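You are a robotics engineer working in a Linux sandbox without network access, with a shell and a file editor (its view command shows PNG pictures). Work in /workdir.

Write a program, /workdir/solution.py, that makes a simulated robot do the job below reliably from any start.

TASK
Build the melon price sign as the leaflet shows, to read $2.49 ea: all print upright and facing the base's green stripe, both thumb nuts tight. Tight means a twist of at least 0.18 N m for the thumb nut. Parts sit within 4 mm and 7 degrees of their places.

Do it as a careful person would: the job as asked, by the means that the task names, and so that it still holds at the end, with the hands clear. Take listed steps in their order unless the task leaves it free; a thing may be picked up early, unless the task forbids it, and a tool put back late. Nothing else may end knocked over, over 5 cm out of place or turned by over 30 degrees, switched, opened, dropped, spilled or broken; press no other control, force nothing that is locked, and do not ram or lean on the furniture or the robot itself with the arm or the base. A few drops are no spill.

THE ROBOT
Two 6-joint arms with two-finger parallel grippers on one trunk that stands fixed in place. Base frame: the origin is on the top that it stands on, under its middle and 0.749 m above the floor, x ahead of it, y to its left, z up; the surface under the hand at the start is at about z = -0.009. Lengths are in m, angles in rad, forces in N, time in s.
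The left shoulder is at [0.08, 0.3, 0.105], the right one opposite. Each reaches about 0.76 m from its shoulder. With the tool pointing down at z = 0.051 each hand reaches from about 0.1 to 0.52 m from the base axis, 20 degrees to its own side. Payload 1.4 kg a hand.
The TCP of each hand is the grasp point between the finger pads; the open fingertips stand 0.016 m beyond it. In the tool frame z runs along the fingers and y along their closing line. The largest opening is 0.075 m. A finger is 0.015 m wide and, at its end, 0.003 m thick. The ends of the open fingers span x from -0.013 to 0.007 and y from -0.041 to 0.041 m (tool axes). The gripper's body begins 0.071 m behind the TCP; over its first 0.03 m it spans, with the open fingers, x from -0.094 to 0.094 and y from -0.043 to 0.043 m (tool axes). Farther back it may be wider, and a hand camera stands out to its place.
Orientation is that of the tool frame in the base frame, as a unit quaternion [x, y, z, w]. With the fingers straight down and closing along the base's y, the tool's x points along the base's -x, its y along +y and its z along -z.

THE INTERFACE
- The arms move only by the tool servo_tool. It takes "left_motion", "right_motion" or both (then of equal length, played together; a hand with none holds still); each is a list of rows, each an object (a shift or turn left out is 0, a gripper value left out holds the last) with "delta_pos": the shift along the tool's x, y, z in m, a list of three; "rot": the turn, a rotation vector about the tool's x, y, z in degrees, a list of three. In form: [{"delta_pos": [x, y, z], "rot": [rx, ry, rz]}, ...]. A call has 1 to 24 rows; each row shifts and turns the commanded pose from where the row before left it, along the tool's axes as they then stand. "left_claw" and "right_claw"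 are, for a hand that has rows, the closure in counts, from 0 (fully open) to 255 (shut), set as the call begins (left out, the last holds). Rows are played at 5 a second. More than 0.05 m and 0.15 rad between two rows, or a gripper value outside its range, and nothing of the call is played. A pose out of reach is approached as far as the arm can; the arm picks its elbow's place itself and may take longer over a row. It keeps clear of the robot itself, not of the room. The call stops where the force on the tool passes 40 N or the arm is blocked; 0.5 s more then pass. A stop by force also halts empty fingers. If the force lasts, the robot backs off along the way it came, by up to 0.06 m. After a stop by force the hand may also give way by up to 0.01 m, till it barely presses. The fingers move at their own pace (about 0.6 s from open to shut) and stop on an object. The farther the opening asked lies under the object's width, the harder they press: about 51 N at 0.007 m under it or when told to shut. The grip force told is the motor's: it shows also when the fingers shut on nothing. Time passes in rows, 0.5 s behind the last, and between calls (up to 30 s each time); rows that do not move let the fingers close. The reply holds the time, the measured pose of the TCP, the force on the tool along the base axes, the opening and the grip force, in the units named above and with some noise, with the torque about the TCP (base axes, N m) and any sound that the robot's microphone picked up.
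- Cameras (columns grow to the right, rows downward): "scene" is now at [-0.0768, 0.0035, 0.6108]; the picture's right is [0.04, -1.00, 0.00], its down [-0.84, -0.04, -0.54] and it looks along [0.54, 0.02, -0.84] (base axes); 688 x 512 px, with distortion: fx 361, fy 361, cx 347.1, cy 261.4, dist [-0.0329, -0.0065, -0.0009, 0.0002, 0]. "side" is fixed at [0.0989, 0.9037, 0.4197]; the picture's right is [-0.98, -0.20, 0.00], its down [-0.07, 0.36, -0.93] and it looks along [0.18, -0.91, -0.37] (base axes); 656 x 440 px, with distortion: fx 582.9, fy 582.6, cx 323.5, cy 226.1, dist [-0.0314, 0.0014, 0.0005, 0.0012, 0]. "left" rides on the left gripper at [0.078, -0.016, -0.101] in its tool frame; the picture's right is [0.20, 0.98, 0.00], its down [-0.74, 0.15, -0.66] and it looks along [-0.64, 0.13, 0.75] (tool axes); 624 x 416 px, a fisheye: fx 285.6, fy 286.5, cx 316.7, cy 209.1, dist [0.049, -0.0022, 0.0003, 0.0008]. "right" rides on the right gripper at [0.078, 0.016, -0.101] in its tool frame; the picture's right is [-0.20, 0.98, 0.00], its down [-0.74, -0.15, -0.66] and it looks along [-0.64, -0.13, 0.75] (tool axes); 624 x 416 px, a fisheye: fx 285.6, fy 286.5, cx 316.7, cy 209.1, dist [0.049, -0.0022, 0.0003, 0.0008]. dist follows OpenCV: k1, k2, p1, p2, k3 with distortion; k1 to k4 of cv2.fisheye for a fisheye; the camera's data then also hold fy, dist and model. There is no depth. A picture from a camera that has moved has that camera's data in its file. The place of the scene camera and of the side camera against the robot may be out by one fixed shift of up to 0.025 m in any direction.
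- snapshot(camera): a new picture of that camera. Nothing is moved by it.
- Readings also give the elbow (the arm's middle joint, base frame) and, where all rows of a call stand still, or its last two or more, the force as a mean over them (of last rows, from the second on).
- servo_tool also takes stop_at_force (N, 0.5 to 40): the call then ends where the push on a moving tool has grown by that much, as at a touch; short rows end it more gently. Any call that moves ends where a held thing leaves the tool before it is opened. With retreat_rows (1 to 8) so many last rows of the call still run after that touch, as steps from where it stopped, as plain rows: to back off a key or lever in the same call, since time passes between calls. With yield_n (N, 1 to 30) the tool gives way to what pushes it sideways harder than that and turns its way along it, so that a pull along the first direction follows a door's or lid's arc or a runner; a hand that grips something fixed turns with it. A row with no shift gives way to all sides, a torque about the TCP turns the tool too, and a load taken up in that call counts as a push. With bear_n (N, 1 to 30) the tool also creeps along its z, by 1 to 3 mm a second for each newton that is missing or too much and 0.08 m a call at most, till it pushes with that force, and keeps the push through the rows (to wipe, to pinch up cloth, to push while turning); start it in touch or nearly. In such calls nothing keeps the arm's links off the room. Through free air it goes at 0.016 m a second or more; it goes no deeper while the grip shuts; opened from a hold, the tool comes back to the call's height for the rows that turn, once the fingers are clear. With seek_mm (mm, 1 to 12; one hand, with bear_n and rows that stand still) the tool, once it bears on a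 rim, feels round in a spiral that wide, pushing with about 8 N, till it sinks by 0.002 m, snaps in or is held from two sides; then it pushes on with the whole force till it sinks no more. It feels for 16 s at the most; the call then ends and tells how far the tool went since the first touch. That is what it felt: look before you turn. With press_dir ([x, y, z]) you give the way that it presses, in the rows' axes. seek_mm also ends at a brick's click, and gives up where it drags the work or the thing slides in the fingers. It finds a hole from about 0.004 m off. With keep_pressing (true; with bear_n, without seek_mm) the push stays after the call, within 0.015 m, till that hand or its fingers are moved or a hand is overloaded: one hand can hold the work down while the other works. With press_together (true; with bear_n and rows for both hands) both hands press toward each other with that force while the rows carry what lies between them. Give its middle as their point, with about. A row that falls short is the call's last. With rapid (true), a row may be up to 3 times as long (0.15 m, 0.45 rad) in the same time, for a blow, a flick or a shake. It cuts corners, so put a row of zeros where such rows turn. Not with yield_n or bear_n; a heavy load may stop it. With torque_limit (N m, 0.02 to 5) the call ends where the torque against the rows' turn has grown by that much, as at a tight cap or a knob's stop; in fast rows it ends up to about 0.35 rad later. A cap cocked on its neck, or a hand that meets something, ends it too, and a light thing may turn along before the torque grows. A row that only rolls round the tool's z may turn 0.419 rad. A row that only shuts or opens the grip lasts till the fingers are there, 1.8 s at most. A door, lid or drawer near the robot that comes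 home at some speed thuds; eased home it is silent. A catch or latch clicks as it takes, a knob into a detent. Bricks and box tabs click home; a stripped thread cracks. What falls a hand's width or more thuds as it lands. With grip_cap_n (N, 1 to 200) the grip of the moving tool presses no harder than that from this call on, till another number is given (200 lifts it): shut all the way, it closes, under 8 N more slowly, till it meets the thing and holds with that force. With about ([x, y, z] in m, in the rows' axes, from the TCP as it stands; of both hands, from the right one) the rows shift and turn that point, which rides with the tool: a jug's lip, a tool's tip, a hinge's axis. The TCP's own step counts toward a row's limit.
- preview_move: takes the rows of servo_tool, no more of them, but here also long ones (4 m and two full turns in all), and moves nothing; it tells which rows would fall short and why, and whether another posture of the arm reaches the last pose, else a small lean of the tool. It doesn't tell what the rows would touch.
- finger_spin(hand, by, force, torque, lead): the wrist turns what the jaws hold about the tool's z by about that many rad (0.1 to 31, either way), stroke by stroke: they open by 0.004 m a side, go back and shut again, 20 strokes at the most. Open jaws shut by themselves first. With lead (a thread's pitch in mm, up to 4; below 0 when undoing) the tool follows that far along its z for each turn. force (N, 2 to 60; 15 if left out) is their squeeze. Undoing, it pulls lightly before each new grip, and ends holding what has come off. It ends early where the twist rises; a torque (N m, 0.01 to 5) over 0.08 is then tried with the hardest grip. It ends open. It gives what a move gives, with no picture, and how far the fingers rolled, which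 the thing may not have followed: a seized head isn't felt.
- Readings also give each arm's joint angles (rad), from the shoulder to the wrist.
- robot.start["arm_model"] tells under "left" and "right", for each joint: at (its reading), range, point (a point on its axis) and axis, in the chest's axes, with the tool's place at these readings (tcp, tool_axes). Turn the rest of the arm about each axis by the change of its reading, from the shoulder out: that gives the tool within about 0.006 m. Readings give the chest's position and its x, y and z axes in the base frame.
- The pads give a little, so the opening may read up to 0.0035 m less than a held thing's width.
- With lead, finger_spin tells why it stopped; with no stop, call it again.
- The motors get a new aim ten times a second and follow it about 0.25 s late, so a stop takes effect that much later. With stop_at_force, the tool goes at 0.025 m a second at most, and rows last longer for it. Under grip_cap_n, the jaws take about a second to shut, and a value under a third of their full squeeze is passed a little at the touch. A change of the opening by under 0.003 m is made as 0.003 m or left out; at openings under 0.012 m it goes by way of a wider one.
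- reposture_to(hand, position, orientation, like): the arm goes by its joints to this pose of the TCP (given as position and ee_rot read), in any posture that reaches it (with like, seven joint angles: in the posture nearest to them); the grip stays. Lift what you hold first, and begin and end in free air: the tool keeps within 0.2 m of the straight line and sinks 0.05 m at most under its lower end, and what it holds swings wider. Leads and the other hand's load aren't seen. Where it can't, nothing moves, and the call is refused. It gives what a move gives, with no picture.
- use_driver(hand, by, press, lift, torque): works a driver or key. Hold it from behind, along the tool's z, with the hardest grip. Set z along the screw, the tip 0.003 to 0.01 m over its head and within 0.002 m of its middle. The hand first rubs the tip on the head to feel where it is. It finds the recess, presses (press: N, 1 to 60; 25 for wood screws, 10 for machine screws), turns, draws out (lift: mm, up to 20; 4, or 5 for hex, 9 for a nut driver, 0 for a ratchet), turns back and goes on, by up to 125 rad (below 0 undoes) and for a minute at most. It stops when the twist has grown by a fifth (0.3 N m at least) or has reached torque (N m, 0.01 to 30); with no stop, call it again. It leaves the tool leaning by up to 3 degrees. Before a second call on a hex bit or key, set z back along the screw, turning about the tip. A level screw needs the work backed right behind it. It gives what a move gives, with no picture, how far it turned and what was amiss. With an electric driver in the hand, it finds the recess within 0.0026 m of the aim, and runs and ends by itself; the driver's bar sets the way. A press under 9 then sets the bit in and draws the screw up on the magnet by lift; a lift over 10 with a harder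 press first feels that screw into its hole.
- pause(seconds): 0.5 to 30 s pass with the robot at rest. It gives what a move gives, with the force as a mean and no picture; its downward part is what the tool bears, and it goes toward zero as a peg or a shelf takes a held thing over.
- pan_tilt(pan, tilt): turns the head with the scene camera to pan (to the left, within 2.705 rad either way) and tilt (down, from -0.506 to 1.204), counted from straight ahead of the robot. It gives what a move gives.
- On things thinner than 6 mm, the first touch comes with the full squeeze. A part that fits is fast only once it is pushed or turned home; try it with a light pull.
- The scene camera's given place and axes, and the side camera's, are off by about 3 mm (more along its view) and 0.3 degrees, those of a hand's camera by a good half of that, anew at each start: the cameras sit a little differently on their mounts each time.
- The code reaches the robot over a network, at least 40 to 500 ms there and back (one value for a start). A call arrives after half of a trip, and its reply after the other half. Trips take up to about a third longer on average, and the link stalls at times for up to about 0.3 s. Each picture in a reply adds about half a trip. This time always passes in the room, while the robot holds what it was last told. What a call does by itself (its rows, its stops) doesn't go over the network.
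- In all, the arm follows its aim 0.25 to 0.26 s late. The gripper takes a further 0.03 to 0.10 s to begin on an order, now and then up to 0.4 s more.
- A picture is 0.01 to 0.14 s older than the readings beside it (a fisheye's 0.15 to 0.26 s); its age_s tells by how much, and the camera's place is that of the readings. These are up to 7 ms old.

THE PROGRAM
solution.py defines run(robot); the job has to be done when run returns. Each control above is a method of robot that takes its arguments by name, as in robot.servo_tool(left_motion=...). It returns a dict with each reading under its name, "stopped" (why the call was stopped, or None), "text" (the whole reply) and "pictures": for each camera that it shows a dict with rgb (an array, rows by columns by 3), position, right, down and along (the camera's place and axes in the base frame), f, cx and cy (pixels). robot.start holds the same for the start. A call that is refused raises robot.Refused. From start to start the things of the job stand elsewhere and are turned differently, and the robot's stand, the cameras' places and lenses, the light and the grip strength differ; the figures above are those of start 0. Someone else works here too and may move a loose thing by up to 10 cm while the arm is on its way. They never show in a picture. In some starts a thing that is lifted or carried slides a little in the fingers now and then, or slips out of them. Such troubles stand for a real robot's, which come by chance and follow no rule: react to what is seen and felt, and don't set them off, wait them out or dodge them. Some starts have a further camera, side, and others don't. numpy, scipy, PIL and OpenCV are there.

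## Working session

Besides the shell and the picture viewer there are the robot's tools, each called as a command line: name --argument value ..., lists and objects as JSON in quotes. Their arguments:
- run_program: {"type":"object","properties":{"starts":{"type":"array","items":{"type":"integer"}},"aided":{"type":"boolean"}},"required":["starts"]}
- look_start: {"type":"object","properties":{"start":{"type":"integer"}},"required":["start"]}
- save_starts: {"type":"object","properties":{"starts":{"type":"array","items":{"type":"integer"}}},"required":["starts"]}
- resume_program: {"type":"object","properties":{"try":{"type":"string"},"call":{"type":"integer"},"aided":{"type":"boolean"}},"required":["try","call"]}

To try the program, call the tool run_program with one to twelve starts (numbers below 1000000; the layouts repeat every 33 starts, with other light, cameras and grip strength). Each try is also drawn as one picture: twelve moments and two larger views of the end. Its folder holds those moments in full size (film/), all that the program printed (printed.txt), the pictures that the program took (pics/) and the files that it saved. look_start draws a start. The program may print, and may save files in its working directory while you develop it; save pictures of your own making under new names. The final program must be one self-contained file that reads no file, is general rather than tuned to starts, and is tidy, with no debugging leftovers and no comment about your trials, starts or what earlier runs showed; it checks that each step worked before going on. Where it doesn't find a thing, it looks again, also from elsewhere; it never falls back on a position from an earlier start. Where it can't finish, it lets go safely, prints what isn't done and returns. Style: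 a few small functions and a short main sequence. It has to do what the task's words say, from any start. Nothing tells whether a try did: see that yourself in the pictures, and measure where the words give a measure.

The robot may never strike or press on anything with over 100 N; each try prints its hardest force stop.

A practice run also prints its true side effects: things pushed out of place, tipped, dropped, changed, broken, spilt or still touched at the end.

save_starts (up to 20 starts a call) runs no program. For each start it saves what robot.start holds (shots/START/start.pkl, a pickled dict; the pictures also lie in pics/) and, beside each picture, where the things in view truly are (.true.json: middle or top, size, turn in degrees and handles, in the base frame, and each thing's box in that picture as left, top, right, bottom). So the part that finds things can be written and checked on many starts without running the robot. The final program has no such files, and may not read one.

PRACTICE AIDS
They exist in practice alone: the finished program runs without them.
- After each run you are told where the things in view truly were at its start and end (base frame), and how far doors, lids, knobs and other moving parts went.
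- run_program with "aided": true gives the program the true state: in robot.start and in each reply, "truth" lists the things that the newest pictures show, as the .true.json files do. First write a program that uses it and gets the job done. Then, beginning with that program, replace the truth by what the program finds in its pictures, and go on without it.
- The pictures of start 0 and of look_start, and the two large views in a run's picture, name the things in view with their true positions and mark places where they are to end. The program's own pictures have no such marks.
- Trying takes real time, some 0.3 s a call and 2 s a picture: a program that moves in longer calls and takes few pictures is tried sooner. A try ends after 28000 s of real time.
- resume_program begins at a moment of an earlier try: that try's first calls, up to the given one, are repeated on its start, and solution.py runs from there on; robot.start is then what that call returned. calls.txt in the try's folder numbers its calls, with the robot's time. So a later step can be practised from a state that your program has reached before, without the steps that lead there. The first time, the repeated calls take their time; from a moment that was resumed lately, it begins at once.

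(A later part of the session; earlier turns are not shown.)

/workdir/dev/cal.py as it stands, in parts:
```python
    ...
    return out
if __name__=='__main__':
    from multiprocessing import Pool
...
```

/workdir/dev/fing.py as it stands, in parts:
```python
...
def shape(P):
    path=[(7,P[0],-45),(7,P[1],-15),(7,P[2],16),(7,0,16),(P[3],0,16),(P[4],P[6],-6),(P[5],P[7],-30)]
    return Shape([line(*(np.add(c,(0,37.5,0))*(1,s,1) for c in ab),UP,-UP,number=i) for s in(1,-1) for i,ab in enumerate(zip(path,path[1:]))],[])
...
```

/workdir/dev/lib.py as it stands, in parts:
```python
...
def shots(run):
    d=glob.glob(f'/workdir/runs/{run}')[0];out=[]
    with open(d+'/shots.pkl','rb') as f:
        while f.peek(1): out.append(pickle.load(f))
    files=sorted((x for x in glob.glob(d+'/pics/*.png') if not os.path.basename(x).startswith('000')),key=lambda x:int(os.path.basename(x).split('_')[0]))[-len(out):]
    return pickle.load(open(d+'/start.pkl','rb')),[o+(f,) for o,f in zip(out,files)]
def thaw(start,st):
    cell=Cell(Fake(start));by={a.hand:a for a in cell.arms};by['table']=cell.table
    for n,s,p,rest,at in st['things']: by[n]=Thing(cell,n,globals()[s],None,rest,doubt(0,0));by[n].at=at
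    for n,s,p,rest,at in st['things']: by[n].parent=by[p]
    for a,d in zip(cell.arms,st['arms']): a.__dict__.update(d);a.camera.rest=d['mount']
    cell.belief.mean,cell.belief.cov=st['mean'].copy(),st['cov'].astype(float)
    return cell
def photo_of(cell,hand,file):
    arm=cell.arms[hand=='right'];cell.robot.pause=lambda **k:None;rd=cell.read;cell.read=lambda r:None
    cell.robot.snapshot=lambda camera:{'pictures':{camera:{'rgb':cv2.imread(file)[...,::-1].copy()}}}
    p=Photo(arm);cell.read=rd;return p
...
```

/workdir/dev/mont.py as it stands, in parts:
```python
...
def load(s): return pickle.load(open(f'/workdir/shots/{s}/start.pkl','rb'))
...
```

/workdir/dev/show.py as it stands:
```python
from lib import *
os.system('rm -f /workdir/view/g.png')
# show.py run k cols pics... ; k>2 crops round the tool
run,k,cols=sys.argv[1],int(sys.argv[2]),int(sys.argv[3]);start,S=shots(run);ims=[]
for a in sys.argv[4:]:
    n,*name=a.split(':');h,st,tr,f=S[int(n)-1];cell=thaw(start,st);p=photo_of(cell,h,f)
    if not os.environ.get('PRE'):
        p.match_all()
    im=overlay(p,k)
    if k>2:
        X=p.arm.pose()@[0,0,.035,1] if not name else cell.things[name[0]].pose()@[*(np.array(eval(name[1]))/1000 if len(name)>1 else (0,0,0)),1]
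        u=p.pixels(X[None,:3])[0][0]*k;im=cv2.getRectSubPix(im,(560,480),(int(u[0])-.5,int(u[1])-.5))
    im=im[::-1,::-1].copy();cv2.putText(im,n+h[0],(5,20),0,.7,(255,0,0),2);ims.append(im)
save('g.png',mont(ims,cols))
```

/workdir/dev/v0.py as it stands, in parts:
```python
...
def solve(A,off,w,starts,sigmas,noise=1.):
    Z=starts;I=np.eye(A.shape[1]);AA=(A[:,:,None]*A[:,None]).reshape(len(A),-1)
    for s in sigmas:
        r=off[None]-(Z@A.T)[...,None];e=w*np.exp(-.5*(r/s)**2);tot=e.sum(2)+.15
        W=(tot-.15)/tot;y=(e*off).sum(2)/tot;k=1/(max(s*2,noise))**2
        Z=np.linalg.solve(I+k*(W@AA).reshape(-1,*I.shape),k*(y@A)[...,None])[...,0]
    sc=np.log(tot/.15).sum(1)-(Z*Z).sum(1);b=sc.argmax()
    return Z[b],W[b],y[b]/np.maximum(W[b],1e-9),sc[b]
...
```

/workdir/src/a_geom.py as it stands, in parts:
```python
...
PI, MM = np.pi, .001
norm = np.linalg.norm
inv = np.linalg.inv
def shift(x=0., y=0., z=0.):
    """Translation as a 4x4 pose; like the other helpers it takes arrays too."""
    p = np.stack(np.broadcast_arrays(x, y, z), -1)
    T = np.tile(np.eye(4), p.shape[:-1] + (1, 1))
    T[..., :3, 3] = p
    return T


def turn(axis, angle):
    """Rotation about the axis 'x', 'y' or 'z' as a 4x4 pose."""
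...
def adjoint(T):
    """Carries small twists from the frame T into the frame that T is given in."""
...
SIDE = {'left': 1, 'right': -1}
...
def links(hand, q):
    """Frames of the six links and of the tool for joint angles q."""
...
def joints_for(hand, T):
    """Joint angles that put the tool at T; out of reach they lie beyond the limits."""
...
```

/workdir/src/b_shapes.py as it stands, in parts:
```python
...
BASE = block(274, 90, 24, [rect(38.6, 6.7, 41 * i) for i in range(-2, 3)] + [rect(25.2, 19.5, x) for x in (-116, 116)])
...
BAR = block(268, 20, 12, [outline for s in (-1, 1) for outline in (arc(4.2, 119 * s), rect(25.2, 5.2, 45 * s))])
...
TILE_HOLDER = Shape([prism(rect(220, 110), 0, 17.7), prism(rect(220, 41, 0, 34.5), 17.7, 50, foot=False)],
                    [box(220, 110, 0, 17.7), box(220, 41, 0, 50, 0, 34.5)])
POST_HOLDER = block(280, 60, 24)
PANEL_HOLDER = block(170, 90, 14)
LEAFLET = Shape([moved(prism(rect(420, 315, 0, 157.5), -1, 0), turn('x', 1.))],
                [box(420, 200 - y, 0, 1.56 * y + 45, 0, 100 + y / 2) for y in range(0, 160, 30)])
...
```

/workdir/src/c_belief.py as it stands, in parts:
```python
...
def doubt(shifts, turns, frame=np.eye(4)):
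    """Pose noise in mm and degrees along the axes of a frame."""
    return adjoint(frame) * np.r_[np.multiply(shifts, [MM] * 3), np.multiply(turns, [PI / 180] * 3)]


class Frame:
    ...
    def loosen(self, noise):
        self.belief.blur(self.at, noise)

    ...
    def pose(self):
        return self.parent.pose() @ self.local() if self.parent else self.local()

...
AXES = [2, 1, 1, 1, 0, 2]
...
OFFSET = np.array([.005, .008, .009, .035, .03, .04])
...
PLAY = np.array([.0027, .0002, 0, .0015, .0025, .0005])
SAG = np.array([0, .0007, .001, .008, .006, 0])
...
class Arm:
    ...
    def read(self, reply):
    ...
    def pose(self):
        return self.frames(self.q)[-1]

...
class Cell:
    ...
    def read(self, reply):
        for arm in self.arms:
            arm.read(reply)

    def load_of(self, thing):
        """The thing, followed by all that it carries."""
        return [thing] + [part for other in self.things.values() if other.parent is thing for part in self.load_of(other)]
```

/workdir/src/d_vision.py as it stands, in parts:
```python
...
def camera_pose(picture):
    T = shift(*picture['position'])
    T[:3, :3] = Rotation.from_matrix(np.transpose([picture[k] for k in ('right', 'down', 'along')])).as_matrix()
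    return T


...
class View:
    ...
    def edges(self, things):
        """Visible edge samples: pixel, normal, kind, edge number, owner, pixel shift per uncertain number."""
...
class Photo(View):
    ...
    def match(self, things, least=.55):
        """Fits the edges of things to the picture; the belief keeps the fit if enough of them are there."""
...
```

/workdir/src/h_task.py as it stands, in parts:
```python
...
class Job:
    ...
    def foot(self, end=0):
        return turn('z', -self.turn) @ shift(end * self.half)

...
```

```bash
cd /workdir/dev; cat > kin1.py <<'E'
from lib import *
def collect(run):
    start,S=shots(run);lastq={};out=[]
    for n,(h,st,tr,f) in enumerate(S,1):
        q=st['arms'][h=='right']['q'];far=norm(q-lastq.get(h,q))>.3;lastq[h]=q
        if not far or n<3: continue
        if n<17: st=dict(S[17][1],arms=st['arms'])
        elif abs(q[1]+.3)+abs(q[2]-1.45)<.06: continue
        cell=thaw(start,st);p=photo_of(cell,h,f);a=p.arm;b=cell.belief
        roots=[t for t in cell.things.values() if t.parent is cell.table and t.shape in(BASE,TILE_HOLDER,PANEL_HOLDER,POST_HOLDER,BAR,LEAFLET)]
        a.camera.loosen(doubt(4,1.2));[t.loosen(doubt([1,1,0],[0,0,.3])) for t in roots]
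        if p.match([x for t in roots for x in cell.load_of(t)])<.55: continue
        keep=b.mean,b.cov
        for t in roots:
            b.mean,b.cov=keep;a.camera.loosen(doubt(1,.3))
            if p.match(cell.load_of(t))<.6: continue
            *_,num,_,H=p.edges(cell.load_of(t));H=H[:,a.camera.at];I=H.T/(.3+.1*np.bincount(num)[num])@H+np.diag([1e2]*3+[1]*3)
            C=inv(I)+np.diag([.0005]*3+[.002]*3)**2
            out.append(dict(n=n,h=h,q=a.q,bend=a.bend,name=t.name,rel=inv(t.pose())@a.camera.pose(),W=np.linalg.cholesky(inv(C)).T,pose=t.pose(),mount=a.camera.rest))
    pickle.dump(out,open(f'/tmp/kin_{run}.pkl','wb'));return len(out)
if __name__=='__main__':
    from multiprocessing import Pool
    print(Pool(2).map(collect,[os.path.basename(r) for a in sys.argv[1:] for r in glob.glob('/workdir/runs/'+a)]))
E
cat > kin2.py <<'E'
from lib import *
from scipy.optimize import least_squares
def tw(d):
    T=shift(*np.moveaxis(d[...,:3],-1,0));T[...,:3,:3]=Rotation.from_rotvec(d[...,3:]).as_matrix();return T
def fit(f,extra):
    D=pickle.load(open(f,'rb'));names=sorted({d['name'] for d in D});P0=np.array([next(d['pose'] for d in D if d['name']==n) for n in names]);G=[]
    for h in SIDE:
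        E=[d for d in D if d['h']==h];g={k:np.array([d[k] for d in E]) for k in E[0]};g['i']=[names.index(x) for x in g['name']]
        X=extra(g['q']);g['B']=np.concatenate([g['bend'][:,:,:6]*OFFSET*1.5,g['bend'][:,:,12:]*np.r_[PLAY,SAG]]+[x[:,:,None]*np.eye(6) for x in X],2);g['b']=g['bend'][:,:,12:]@np.r_[PLAY,SAG];G.append(g)
    k=G[0]['B'].shape[2]+12
    def res(z,raw=False):
        t=z[2*k+1:].reshape(-1,3)*[.01,.01,.03];P=shift(z=z[2*k]*.004)@P0@shift(t[:,0],t[:,1])@turn('z',t[:,2]);R=[]
        for j,(h,g) in enumerate(zip(SIDE,G)):
            x=z[j*k:j*k+k];foot=shift(.06,.3*SIDE[h])
            C=foot@turn('y',-.015)@tw(doubt([7,3,1.5],[.3,.5,.2])@x[:6])@inv(foot)@links(h,g['q']+g['b']+g['B']@x[12:])[-1]@g['mount']@tw(doubt([1.3,1.3,2],.2)@x[6:12])
            E=inv(P[g['i']]@g['rel'])@C;r=(g['W']@np.c_[E[:,:3,3],Rotation.from_matrix(E[:,:3,:3]).as_rotvec()][...,None])[...,0];s=(r**2).sum(1)+1e-9
            R.append(r*np.sqrt(20*np.log1p(s/20)/s)[:,None])
        return np.r_[np.vstack(R).ravel(),z]
    o=least_squares(res,np.zeros(2*k+1+3*len(names)),max_nfev=40);return 2*o.cost,o.x[:2*k].reshape(2,-1,6),len(D)
M=dict(none=lambda q:[],lin=lambda q:[.03*q],sc=lambda q:[.03*np.sin(q),.03*np.cos(q)],sc2=lambda q:[.02*np.sin(2*q),.02*np.cos(2*q)],all=lambda q:[.03*q,.03*np.sin(q),.03*np.cos(q),.02*np.sin(2*q),.02*np.cos(2*q)])
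if __name__=='__main__':
  for f in sorted(glob.glob('/tmp/kin_*.pkl')):
    o={k:fit(f,m) for k,m in M.items()};print(f[-7:-4],o['lin'][2],{k:round(v[0]) for k,v in o.items()})
    for x in o['lin'][1]: print('    ',(x[2]*OFFSET*1500).round(),(x[5]*30).round())
E
python kin1.py "018_*" && python kin2.py
```

```text
[279, 317, 200, 263, 241, 173]
100 279 {'none': 2989, 'lin': 2926, 'sc': 2896, 'sc2': 2906, 'all': 2858}
     [ -1. -16. -11. -80. -53.  19.] [ 2. -4.  2.  2. -3. -1.]
     [ -0.   9. -15.   2. -40.  37.] [ 2.  3.  4.  2.  0. -0.]
102 173 {'none': 1411, 'lin': 1364, 'sc': 1272, 'sc2': 1249, 'all': 1199}
     [ 10.  -5.  -7. -11. -38. 106.] [ 0.  1.  1.  1. -2.  1.]
     [  3.  -6.  -2. -92.   6.  52.] [  2.   3.  -1.  -8. -20.  -1.]
104 317 {'none': 12395, 'lin': 12354, 'sc': 12324, 'sc2': 12324, 'all': 12294}
     [  4.   3. -16.   6.   4.  18.] [ 2.  1.  3.  5. -0. -1.]
     [  2.   5. -16. -26.  12.  63.] [-1. -3.  0. -0. -3.  0.]
106 263 {'none': 2129, 'lin': 2068, 'sc': 2038, 'sc2': 2051, 'all': 1980}
     [ -3.  -5.  -7.   8.  64. -55.] [ 1. -5.  0. -2. -2.  0.]
     [   5.   -4.  -18.  -66.   21. -101.] [ 3. -1.  5.  3. -1.  0.]
108 241 {'none': 3242, 'lin': 3199, 'sc': 3188, 'sc2': 3182, 'all': 3141}
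     [  1.   4. -19.  -0.  -4. -16.] [ 2. -1.  2. -1.  0. -1.]
     [ -2.  11.  -7.  25.  -4. -17.] [ 1.  1.  4.  2. -4. -0.]
114 200 {'none': 1696, 'lin': 1629, 'sc': 1515, 'sc2': 1511, 'all': 1458}
     [ -6.   3.  -4.  34.  39. -22.] [ 2.  1.  3. -1. -5. -0.]
     [  0.  18.  -5.  85. -18.   9.] [ 4. 15.  3. -2.  0.  0.]
```

```bash
cd /workdir/dev; cat > kin3.py <<'E'
s=open('kin2.py').read().replace("            R.append(r*np","            if raw: print(h,' '.join('%d:%s:%d'%(n,m[:4],x) for n,m,x in zip(g['n'],g['name'],s) if x>25))\n            R.append(r*np").replace("return 2*o.cost","res(o.x,True);return 2*o.cost").split("if __name__")[0]
exec(s)
for n in sys.argv[1:]: print(n,fit(f'/tmp/kin_018_start{n}.pkl',M['none'])[1][:,3:].reshape(2,-1)+1)
E
python kin3.py 102 106 114;cd ..; grep -B3 " pic 4[01] \| pic 403 " runs/018_start106/log.txt | sed 's/  */ /g' | cut -c1-130
```

```text
left 4:leaf:89 5:leaf:30 7:leaf:56 88:leaf:26 108:leaf:30 128:leaf:25 179:post:375 179:leaf:82 183:post:128 192:post:70
right 13:leaf:28 14:leaf:36 17:base:2078086 43:leaf:39 143:tile:183 160:tile:128 160:post:247 160:leaf:34
102 [[0.93 0.99 1.   0.55 0.68 1.68 1.   1.64 1.28 1.35 1.85 1.  ]
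 [0.74 0.99 1.   0.02 1.28 1.05 1.   2.39 0.13 0.23 3.42 1.  ]]
left 4:leaf:48 22:leaf:34 120:leaf:48 121:leaf:36 122:leaf:52 142:leaf:247 146:leaf:124 161:leaf:64 219:leaf:33 280:leaf:51 321:leaf:142 339:leaf:51 439:leaf:40
right 11:leaf:71 13:leaf:32 14:leaf:32 17:base:1823535 40:tile:206 40:post:271 41:leaf:53 123:leaf:27 148:leaf:55 162:leaf:86 162:cros:305 166:leaf:125 213:leaf:74 217:leaf:199 278:leaf:40 327:leaf:25 403:tile:171 403:post:59 403:leaf:71 445:leaf:46
106 [[0.67 1.   1.   1.   0.86 1.62 1.   1.5  1.4  1.1  2.33 1.  ]
 [0.82 1.   1.   0.89 0.87 1.38 1.   0.96 0.83 1.21 2.55 1.  ]]
left 3:leaf:33 4:leaf:27 17:base:1877400 139:leaf:419 140:leaf:69 174:post:77 174:leaf:108
right 10:leaf:47 11:leaf:71 12:leaf:36 91:leaf:43 112:leaf:42 114:leaf:45 117:tile:58 117:post:82 117:leaf:189 118:leaf:49 119:leaf:56 141:leaf:49 158:leaf:149 161:tile:286 161:post:130 161:leaf:204 162:leaf:89 172:leaf:61 173:leaf:94
114 [[1.   1.01 1.   1.02 1.12 2.42 1.   1.56 1.9  1.15 2.58 1.  ]
 [0.93 1.66 1.   1.04 0.64 0.59 1.   1.19 1.89 1.18 1.9  1.  ]]
 253 GRIP 3.80
 259 moved tile holder [31.1 83.5 15.8 82.7] [ 6.5 -3.7 -0. -0. 0. -11.4]
 259 moved post holder [ 27.6 118.6 17. 113.8] [ 9.6 0.1 0. -0. 0. -12.7]
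 259 pic 40 r [-0.2 0.6 0.1] tile2.:21/22
 259 PLAN tile 2. call 147 [('right', [-0.0, 0.056], -45)] 0.10
 266 moved post holder [ 29.4 120.3 24.4 117.3] [-9.5 1. -0. 0. 0. 13.9]
 266 moved tile holder [ 8.3 18.5 4.3 18.8] [-5.4 4.2 0. -0. -0. 22. ]
 266 pic 41 r [-0.6 -0.1 -0.1] base:22/27 tile2.:22/23
--
2327 pic 402 r [-0.2 0.3 0.2] 
2335 GRIP 2.90
2340 moved tile holder [26.3 53.6 6.7 52.4] [ 4.4 -4.2 -0. -0. -0. -9.2]
2340 pic 403 r [-1.5 0.4 0.1] ntopper:28/29
```

```bash
cd /workdir/dev; cat > kin3.py <<'E'
s=open('kin2.py').read().replace("            R.append(r*np","            if raw: rep(h,g,r,C)\n            R.append(r*np").replace("return 2*o.cost","res(o.x,True);return 2*o.cost").split("if __name__")[0]
exec(s)
def rep(h,g,r,C):
    for n in np.unique(g['n']):
        m=(g['n']==n)&(g['name']!='leaflet')
        if not 70<(r[m]**2).sum()<5000: continue
        q=g['q'][m][0];J=np.stack([adjoint(inv(C[m][0])@T)[:,3+k] for T,k in zip(links(h,q),AXES)],1);A=(g['W'][m]@J).reshape(-1,6);y=-r[m].ravel()
        e=A.T@y/(A*A).sum(0);left=((y[:,None]-A*e)**2).sum(0);j=left.argmin()
        print(' ',n,h[0],m.sum(),q,'chi %d -> %d joint %d by %.0f'%(y@y,left[j],j,e[j]*1000),'load',np.diag(g['bend'][m][0][:,18:])[3:],(np.linalg.solve(A.T@A+np.eye(6)/.02**2,A.T@y)*1000).round())
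for n in sys.argv[1:]: print(n);fit(f'/tmp/kin_018_start{n}.pkl',M['none'])
E
python kin3.py 100 102 106 114 | cut -c1-170
```

```text
100
  415 l 4 [-0.09  0.56  1.26  1.28 -0.47 -1.32] chi 75 -> 69 joint 2 by -3 load [ 0.28  0.15 -0.  ] [-1. -6.  6. -6.  1.  0.]
102
  179 l 3 [ 0.09  0.64  1.83  0.81 -1.14  1.36] chi 390 -> 339 joint 0 by -6 load [ 0.08  0.34 -0.  ] [-10.   9. -19.   2.   3.  11.]
  183 l 4 [-0.54 -0.35  2.16  0.11 -0.41  1.91] chi 138 -> 126 joint 3 by -4 load [ 1.2   0.06 -0.02] [-10.  -0.  -5.   1.  11.  -6.]
  192 l 3 [ 0.26  0.37  2.45  1.39 -0.7   0.26] chi 78 -> 61 joint 1 by -8 load [-0.9   0.12 -0.  ] [ 0. -3. -1.  0. -2. -5.]
  143 r 1 [0.56 0.77 0.9  0.81 0.81 0.62] chi 183 -> 52 joint 0 by -23 load [ 0.86 -0.2   0.  ] [-12.   7. -10. -10. -12. -14.]
  160 r 2 [0.56 0.76 0.94 0.8  0.82 0.62] chi 375 -> 83 joint 0 by -17 load [ 0.84 -0.21  0.  ] [-12.   3.  -1. -17.  -8. -17.]
106
  40 r 2 [0.94 0.98 0.47 1.23 0.61 0.91] chi 477 -> 331 joint 3 by -16 load [ 0.71 -0.18 -0.  ] [   2.   61. -106.   41.    4.   10.]
  162 r 4 [-0.    0.07  2.04  0.97  0.4   1.34] chi 318 -> 173 joint 0 by -12 load [ 0.3  -0.12  0.  ] [-16.   2.  -2.   4.  -0.   9.]
  403 r 2 [0.77 0.99 0.57 0.75 0.41 0.45] chi 230 -> 139 joint 3 by -14 load [ 1.03 -0.09 -0.  ] [  3.  45. -79.  26.   2.  -0.]
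114
  174 l 5 [-1.52  0.57  1.73  0.84  1.09 -1.84] chi 94 -> 76 joint 3 by 5 load [ 0.25 -0.34 -0.01] [ 1. -3.  4. -2.  1. -6.]
  117 r 2 [1.17 0.88 0.53 0.95 0.24 0.23] chi 140 -> 45 joint 2 by 10 load [ 1.   -0.06  0.  ] [  2. -16.  37. -13.  -5.  -7.]
  161 r 2 [0.92 0.94 0.52 0.86 0.64 0.54] chi 416 -> 95 joint 3 by 25 load [ 0.99 -0.14 -0.  ] [ -1. -20.  50. -10.   0.  -4.]
```

```bash
cd /workdir/dev; cat > /tmp/x.py <<'E'
import sys;sys.path.insert(0,'/workdir/dev')
from lib import *
for n in (100,102,104,106,108,114):
    st=pickle.load(open(f'/workdir/runs/018_start{n}/start.pkl','rb'))
    for h,s in SIDE.items():
        a=st[h+'_joint angles'];q=np.array([-s * a[0], a[1], a[3], a[4], s * (a[5] - PI / 2), s * a[6]]);T=links(h,q)[-1]
        print(n,h[0],q,np.array(st[h+'_position'])*1000,(np.array(st[h+'_position'])-T[:3,3])*1000,(Rotation.from_quat(st[h+'_ee_rot'])*Rotation.from_matrix(T[:3,:3]).inv()).as_rotvec()*1000)
E
python /tmp/x.py
```

```text
100 l [-0.01  0.46  1.16  1.53 -0.01  0.01] [398.5 295.  150.9] [-0.36  0.24  0.36] [ 0.74  1.5  -0.05]
100 r [ 0.01  0.46  1.29  1.43  0.01 -0.01] [ 396.5 -294.8  118.5] [ 0.05  0.18 -0.03] [-0.39 -0.48  0.13]
102 l [-0.01  0.45  1.27  1.44 -0.01  0.01] [396.1 294.7 126.5] [-0.07  0.25  0.06] [ 2.58 -1.52 -1.14]
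102 r [ 0.01  0.46  1.25  1.45  0.01 -0.01] [ 399.1 -295.7  127.4] [ 0.05 -0.41  0.15] [ 1.41 -0.48 -0.95]
104 l [-0.01  0.07  1.75  1.33 -0.01  0.01] [304.8 295.4 126.3] [-0.44 -0.16  0.09] [ 0.66  0.49 -2.06]
104 r [ 0.01  0.46  1.29  1.43  0.   -0.01] [ 396.3 -295.6  119.1] [ 0.32 -0.04  0.47] [ 1.62 -2.47 -0.94]
106 l [-0.01  0.45  1.28  1.44 -0.    0.01] [396.4 295.8 125.7] [-0.09 -0.01 -0.05] [-0.41  1.55 -1.03]
106 r [0.01 0.46 1.26 1.45 0.01 0.01] [ 397.1 -295.1  126.7] [-0.4   0.09  0.22] [0.17 0.6  0.15]
108 l [-0.01  0.44  1.34  1.38 -0.01  0.01] [396.1 295.  112.3] [-0.25 -0.07  0.  ] [ 0.6   0.52 -0.07]
108 r [ 0.01  0.46  1.29  1.42  0.01 -0.01] [ 397.5 -295.3  118.4] [ 0.3  -0.24  0.53] [-0.49 -1.49 -0.85]
114 l [-0.01  0.44  1.36  1.35 -0.01  0.01] [397.3 295.  105.6] [-0.38  0.03  0.1 ] [-1.35  1.5   0.94]
114 r [ 0.01  0.45  1.29  1.42  0.01 -0.01] [ 398.2 -295.1  122.4] [0.02 0.2  0.47] [-0.62 -2.48  1.05]
```

```bash
cd /workdir/dev; cat > kin4.py <<'E'
s=open('kin2.py').read().split("if __name__")[0]
s=s.replace("@links(h,g['q']+g['b']+g['B']@x[12:])[-1]","@tool(h,g,x)").replace("    D=pickle.load(open(f,'rb'));","    D=[d for d in pickle.load(open(f,'rb')) if d['n']!=17 and d['n']<(143 if '102' in f else 120 if '104' in f else 999) and d['name']!='leaflet'];")
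s=s.replace("return 2*o.cost,","return (2*o.cost,P0[0,:2,3]*1000+o.x[2*k+1:2*k+3]*10),")
exec(s)
def tool(h,g,x):
    q=g['q']+g['b']+g['B']@x[12:];T=links(h,q)[-1];T0=links(h,q-x[12:18]*OFFSET*1.5*[0,0,0,1,1,1])[-1]
    T[:,:3,3]+=AL*(T0-T)[:,:3,3];return T
for n in sys.argv[1:]:
    for AL in (0,.5,.8,1):
        c,x,_=fit(f'/tmp/kin_018_start{n}.pkl',M['none']);print(n,AL,round(c[0]),c[1].round(),[(y[:3]*[7,3,1.5]).round().astype(int).tolist()+(y[2]*OFFSET*1500).round().astype(int).tolist() for y in x])
E
python kin4.py 100 102 106 114; echo truth 289,38 276,-220 348,0 304,-96
```

```text
truth 289,38 276,-220 348,0 304,-96Traceback (most recent call last):
  File "/workdir/dev/kin4.py", line 10, in <module>
    c,x,_=fit(f'/tmp/kin_018_start{n}.pkl',M['none']);print(n,AL,round(c[0]),c[1].round(),[(y[:3]*[7,3,1.5]).round().astype(int).tolist()+(y[2]*OFFSET*1500).round().astype(int).tolist() for y in x])
                                                                                            ~~~~~^~~~~~~~~~
ValueError: operands could not be broadcast together with shapes (3,6) (3,) 
```

```bash
cd /workdir/dev; sed -i 's/(y\[:3\]\*/(y[0,:3]*/' kin4.py; python kin4.py 100 102 106 114; echo truth 289,38 276,-220 348,0 304,-96
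```

```text
100 0 1114 [300.  30.] [[-4, 2, 1, -2, -11, -7, -79, -53, 18], [8, -2, -1, 0, 12, -6, 2, -41, 37]]
100 0.5 2053 [298.  30.] [[-5, 1, -2, -5, 13, -62, -44, -55, 27], [9, -2, 2, 0, 9, -5, 1, -43, 42]]
100 0.8 2750 [297.  30.] [[-6, 1, -5, -6, 15, -78, -28, -54, 31], [10, -2, 4, -1, 9, -5, -2, -43, 46]]
100 1 3201 [297.  30.] [[-6, 1, -5, -7, 15, -82, -21, -52, 34], [10, -2, 5, -2, 9, -5, -3, -42, 48]]
102 0 395 [ 292. -220.] [[14, 5, 0, 9, -3, 0, -14, -38, 105], [-10, -4, 0, 5, -8, 0, -111, 5, 50]]
102 0.5 774 [ 292. -220.] [[13, 3, 1, 6, 3, -3, -13, -39, 112], [-9, -3, -1, 7, 16, -49, -74, 2, 50]]
102 0.8 975 [ 292. -220.] [[13, 3, 2, 3, 5, -7, -9, -38, 117], [-9, -3, -3, 8, 20, -79, -40, 1, 49]]
102 1 1071 [ 292. -220.] [[13, 3, 3, 2, 5, -9, -6, -37, 120], [-9, -3, -4, 9, 18, -90, -26, 0, 48]]
106 0 932 [366.   9.] [[10, 0, -2, -4, 0, -9, 2, 64, -54], [-3, 0, 2, 6, 0, -14, -61, 21, -101]]
106 0.5 1836 [366.  10.] [[11, 0, -1, -1, -5, -20, 2, 66, -62], [-3, 0, 1, 6, 22, -42, -49, 20, -106]]
106 0.8 2739 [366.  11.] [[13, 1, 0, 2, -8, -22, 1, 65, -68], [-4, 0, -1, 6, 27, -63, -35, 20, -108]]
106 1 3311 [367.  11.] [[14, 1, 1, 4, -9, -22, 1, 63, -71], [-5, 0, -1, 5, 27, -73, -27, 20, -109]]
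114 0 671 [290. -96.] [[-6, -3, 3, -7, 6, -2, 33, 39, -22], [9, 3, -3, 2, 11, 3, 79, -17, 8]]
114 0.5 971 [290. -96.] [[-7, -3, 1, -3, -5, -1, 29, 43, -29], [8, 3, -1, -1, -16, 44, 59, -17, 11]]
114 0.8 1299 [290. -96.] [[-7, -2, 0, -1, -8, 4, 23, 42, -33], [8, 3, 0, -2, -24, 66, 41, -19, 12]]
114 1 1503 [290. -96.] [[-7, -2, 0, 1, -9, 7, 21, 41, -36], [8, 3, 0, -3, -27, 75, 33, -20, 13]]
truth 289,38 276,-220 348,0 304,-96
```

```bash
cd /workdir/dev; cat > kin5.py <<'E'
s=open('kin4.py').read().split("def tool")[0].replace("exec(s)","s=s.replace('[7,3,1.5]','[15,8,4]');exec(s)");exec(s)
def tool(h,g,x):
    L=links(h,g['q']+g['b']+g['B']@x[12:]);T=L[-1]
    for j in range(6): T[:,:3,3]+=L[j][:,:3,:3]@(x[30+3*j:33+3*j]*SG[j])
    return T
for n in sys.argv[1:]:
    o=[]
    for SG in [np.zeros(6)]+list(np.eye(6)[:5]*.008)+[np.r_[[.006]*5,0]]:
        c,x,_=fit(f'/tmp/kin_018_start{n}.pkl',lambda q:[0*q]*3);o.append(round(c[0]))
    print(n,o,c[1].round())
    for y in x: print('   ',(y[0,:3]*[15,8,4]).round().astype(int),(y[2]*OFFSET*1500).round().astype(int),*(y[5:].reshape(6,3)[:5]*6).round().astype(int))
E
(python kin5.py 100 102 >/tmp/a0 &); python kin5.py 106 114; sleep 3; cat /tmp/a0
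```

```text
106 [927, 911, 894, 911, 913, 910, 865] [364.   9.]
    [13  0 -1] [ -5  -2  -3  -6  65 -55] [ 0  0 -1] [0 0 1] [0 0 2] [ 0  0 -1] [ 0  0 -3]
    [-2 -1  0] [   5   -5   -6  -66   21 -101] [0 0 0] [0 0 2] [1 0 1] [ 0  0 -1] [0 0 0]
114 [660, 641, 650, 633, 639, 638, 611] [290. -95.]
    [-7 -3  1] [ -5   2   4  35  39 -22] [1 0 1] [-1  0  0] [ 2  0 -1] [0 0 1] [ 0  0 -1]
    [10  3 -2] [  3   6   7  86 -18  10] [ 1  0 -4] [0 0 1] [ 1  0 -1] [1 0 2] [1 1 2]
```

```bash
cd /workdir/dev; cat /tmp/a0 | grep -v "^ "; cat > /tmp/x.py <<'E'
import sys;sys.path.insert(0,'/workdir/dev')
from lib import *
for r,ns in (('106',(39,40,402,403)),('114',(117,160,161,188,203))):
    start,S=shots('018_start'+r)
    for n in ns:
        h,st,tr,f=S[n-1];d=st['arms'][h=='right'];j=json.load(open(f[:-4]+'.json'))
        print(r,n,h[0],d['q'],joints_for(h,d['aim'])-d['q'],(camera_pose(j)-links(h,d['q'])[-1]@d['mount'])[:3,3]*1000)
E
python /tmp/x.py; PRE=1 python show.py 018_start106 1 2 39 40
```

```text
100 [1110, 1092, 1092, 1075, 1075, 1086, 1045] [300.  31.]
102 [386, 373, 365, 373, 373, 371, 345] [ 292. -222.]
106 39 r [0.92 0.84 0.94 0.91 0.64 0.93] [ 0.01  0.01 -0.01 -0.   -0.01 -0.01] [ 0.13 -0.29 -0.39]
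106 40 r [0.94 0.98 0.47 1.23 0.61 0.91] [0.   0.   0.01 0.   0.01 0.  ] [-0.04 -0.38  0.07]
106 402 r [0.76 0.91 0.98 0.46 0.42 0.46] [ 0.02 -0.04  0.05 -0.03 -0.01 -0.02] [ 0.09  0.25 -0.36]
106 403 r [0.77 0.99 0.57 0.75 0.41 0.45] [ 0.02 -0.02  0.06 -0.03  0.01 -0.  ] [ 0.12 -0.12 -0.11]
114 117 r [1.17 0.88 0.53 0.95 0.24 0.23] [ 0.    0.01 -0.01  0.    0.01 -0.01] [-0.1  -0.17  0.3 ]
114 160 r [0.91 0.79 0.98 0.53 0.65 0.54] [ 0.    0.01 -0.01 -0.01 -0.01 -0.01] [-0.3  -0.26  0.4 ]
114 161 r [0.92 0.94 0.52 0.86 0.64 0.54] [ 0.   -0.01  0.02 -0.03  0.   -0.02] [-0.34 -0.35  0.67]
114 188 r [ 0.11  1.04  0.76  1.11 -0.55  1.42] [ 0.    0.01  0.   -0.   -0.01  0.01] [-0.38  0.13 -0.06]
114 203 r [ 0.11  1.04  0.78  1.09 -0.54  1.42] [ 0.    0.01 -0.02 -0.   -0.01  0.01] [0.21 0.03 0.41]
```

View /workdir/view/g.png

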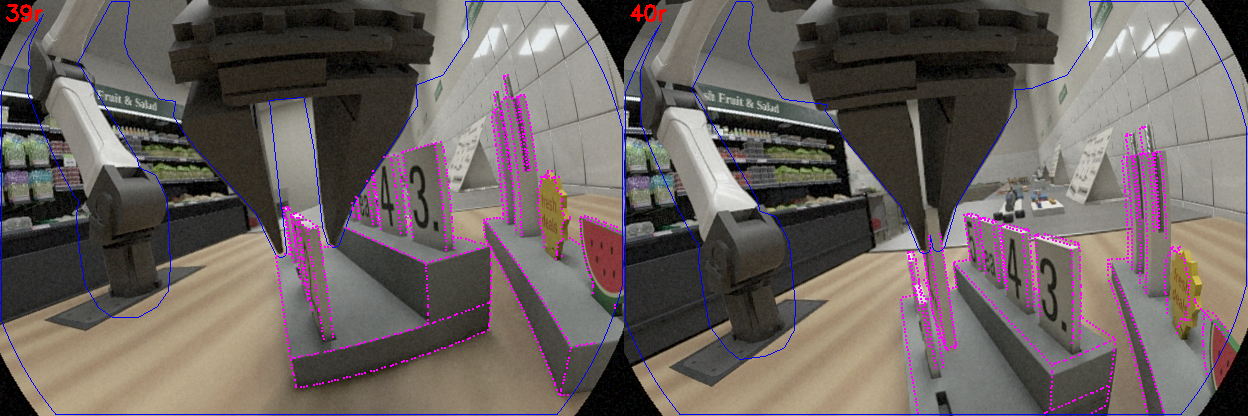

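```bash
cd /workdir/dev; cat > kin6.py <<'E'
s=open('kin4.py').read().split("def tool")[0].replace("exec(s)","s=s.replace('[7,3,1.5]','[2,2,1.5]');exec(s)");exec(s)
def jac(h,q):
    L=links(h,q);p=L[-1][:,:3,3];return np.stack([np.c_[np.cross(T[:,:3,k],p-T[:,:3,3]),T[:,:3,k]] for T,k in zip(L,AXES)],2),L[-1]
def tool(h,g,x):
    q=g['q']+g['b']+g['B']@x[12:];sh=x[30:33]*[.015,.008,.004]
    if LAM is None: return shift(*sh)@links(h,q)[-1]
    J,_=jac(h,g['q']);Jt=np.swapaxes(J,1,2);d=(Jt@inv(J@Jt+LAM**2*np.eye(6)))[:,:,:3]@sh
    for _ in range(IT): J,_=jac(h,g['q']+AT*d);Jt=np.swapaxes(J,1,2);d=(Jt@inv(J@Jt+LAM**2*np.eye(6)))[:,:,:3]@sh
    return links(h,q+d)[-1]
if __name__=='__main__':
  for n in sys.argv[1:]:
    for IT,AT in((0,0),(2,.5),(2,1)):
      o=[]
      for LAM in (None,.01,.02,.04,.07)[IT//2:]:
        c,x,_=fit(f'/tmp/kin_018_start{n}.pkl',lambda q:[0*q]);o.append((round(c[0]),round(c[1][0])))
      print(n,AT,o)
E
(python kin6.py 100 102 >/tmp/a0 &); python kin6.py 106 114; sleep 5; cat /tmp/a0
```

```text
106 0 [(927, 364), (909, 372), (879, 375), (816, 375), (854, 372)]
106 0.5 [(886, 375), (852, 377), (820, 375), (853, 372)]
106 1 [(869, 371), (848, 375), (828, 374), (853, 372)]
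114 0 [(660, 290), (551, 290), (564, 289), (607, 289), (649, 290)]
114 0.5 [(552, 289), (571, 288), (607, 288), (649, 290)]
114 1 [(561, 293), (565, 292), (606, 288), (648, 290)]
100 0 [(1110, 300), (1085, 298), (1082, 297), (1098, 299), (1113, 301)]
100 0.5 [(1087, 298), (1087, 298), (1098, 299), (1112, 301)]
100 1 [(1090, 299), (1090, 299), (1098, 300), (1112, 301)]
102 0 [(386, 292), (340, 291), (331, 291), (337, 294), (361, 295)]
102 0.5 [(353, 293), (346, 294), (344, 295), (361, 295)]
102 1 [(358, 295), (353, 295), (350, 295), (362, 295)]
```

```bash
cd /workdir/dev; cat > kin7.py <<'E'
exec(open('kin6.py').read().split("def tool(h,g,x):\n")[0])
J0=jac('left',np.array([[0,.45,1.28,1.43,0,0]]))[0][0,:3]
def tool(h,g,x):
    q=g['q']+g['b']+g['B']@x[12:];sh=x[30:33]*.004-J0[:,3:]@(x[15:18]*OFFSET[3:]*1.5)*[1,1,Z]
    J,_=jac(h,g['q']);J=J*np.array([1,1,1,RHO,RHO,RHO])[:,None];Jt=np.swapaxes(J,1,2);d=(Jt@inv(J@Jt+LAM**2*np.eye(6)))[:,:,:3]@sh
    return links(h,q+d)[-1]
for n in sys.argv[1:]:
    o=[]
    for Z,RHO,LAM in ((0,1,.025),(1,.3,.025),(1,.1,.025),(1,1,.015),(1,1,.035),(1,1,.025)):
        c,x,_=fit(f'/tmp/kin_018_start{n}.pkl',lambda q:[0*q]);o.append(round(c[0]))
    print(n,o,c[1].round())
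    for y in x: print('   ',(y[0]*[2,2,1.5,5,9,3.5]).round().astype(int),(y[2]*OFFSET*1500).round().astype(int),((1+y[3])*PLAY*1000).round(1),((1+y[4])*SAG*1000).round(1),(y[5,:3]*4).round())
E
(python kin7.py 100 102 104 >/tmp/a0 &); python kin7.py 106 114 108; sleep 3; cat /tmp/a0;echo truth 348,0 304,-96 206,-204 289,38 276,-220 137,21
```

```text
106 [854, 866, 940, 903, 819, 854] [376.  14.]
    [ 2  1  1 -6  2 -1] [ -3   0  -9   4  65 -54] [2.1 0.2 0.  1.6 2.1 0.7] [ 0.   0.9  0.7  8.4 14.1  0. ] [-3.  6. -4.]
    [ 1  0 -1 -1  8  2] [   7    3  -13  -61   21 -102] [2.7 0.2 0.  1.4 2.5 0.6] [ 0.   0.8  0.7  9.  13.5  0. ] [ 1.  1. -2.]
114 [577, 629, 705, 560, 602, 577] [290. -89.]
    [ 0  0  1 -6  0 -1] [ -5   5   1  31  39 -22] [2.8 0.2 0.  1.8 3.1 1. ] [ 0.   1.   1.4  9.4 16.4  0. ] [-7.  5.  3.]
    [ -1   0  -1  12 -23   1] [  5  19   5  86 -19   7] [2.  0.2 0.  1.6 0.7 0.2] [ 0.   0.6  1.   5.2 13.7  0. ] [-0.  2.  2.]
108 [2362, 2364, 2374, 2366, 2358, 2361] [ 203. -207.]
    [-1  0  0  2 -4  0] [  0   7 -17  -4  -4 -16] [1.5 0.2 0.  1.6 1.9 0.9] [ 0.   1.1  1.4  8.1 19.1  0. ] [-5. -0. -3.]
    [  1   0   0  -3 -12   0] [ -2  12  -4  28  -5 -17] [2.2 0.2 0.  2.3 1.5 0.8] [ 0.   0.6  1.7  6.1 14.5  0. ] [-4. -2. -3.]
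100 [1089, 1087, 1107, 1091, 1104, 1090] [295.  22.]
    [1 0 0 6 7 0] [ -1  -8  -7 -77 -52  18] [1.7 0.2 0.  1.6 1.7 0.3] [ 0.   1.2  1.3  5.1 14.4  0. ] [ 4. -5. -4.]
    [ 1 -1  0  1 -7  0] [  1  12  -7   3 -41  37] [2.2 0.2 0.  1.6 1.2 0.5] [ 0.   0.9  1.3  9.6 18.3  0. ] [-3. -6. -2.]
102 [332, 345, 408, 336, 334, 332] [ 293. -207.]
    [1 0 0 4 5 1] [  6  -1  -4  -9 -39 106] [2.9 0.2 0.  1.  1.6 0.8] [ 0.   0.9  0.1 12.   9.5  0. ] [ 4. -4.  2.]
    [ 2  0  0  3 -3  0] [   1   -3   -3 -111    5   51] [1.9 0.2 0.  1.3 3.1 0.6] [ 0.   1.5  1.4  2.6 12.4  0. ] [ 1. -3. -2.]
104 [281, 282, 281, 281, 280, 281] [142.  17.]
    [ 1  1  0  2 -2  0] [ 2  4 -7 11  6 19] [3.  0.2 0.  2.5 1.9 0.9] [0.  1.  2.1 9.8 8.2 0. ] [-1. -0. -2.]
    [ 0  0  0 -1  5  1] [  4   3  -9 -27  12  63] [2.8 0.2 0.  2.1 2.3 0.4] [0.  1.  1.3 7.1 8.5 0. ] [ 1. -1. -2.]
truth 348,0 304,-96 206,-204 289,38 276,-220 137,21
```

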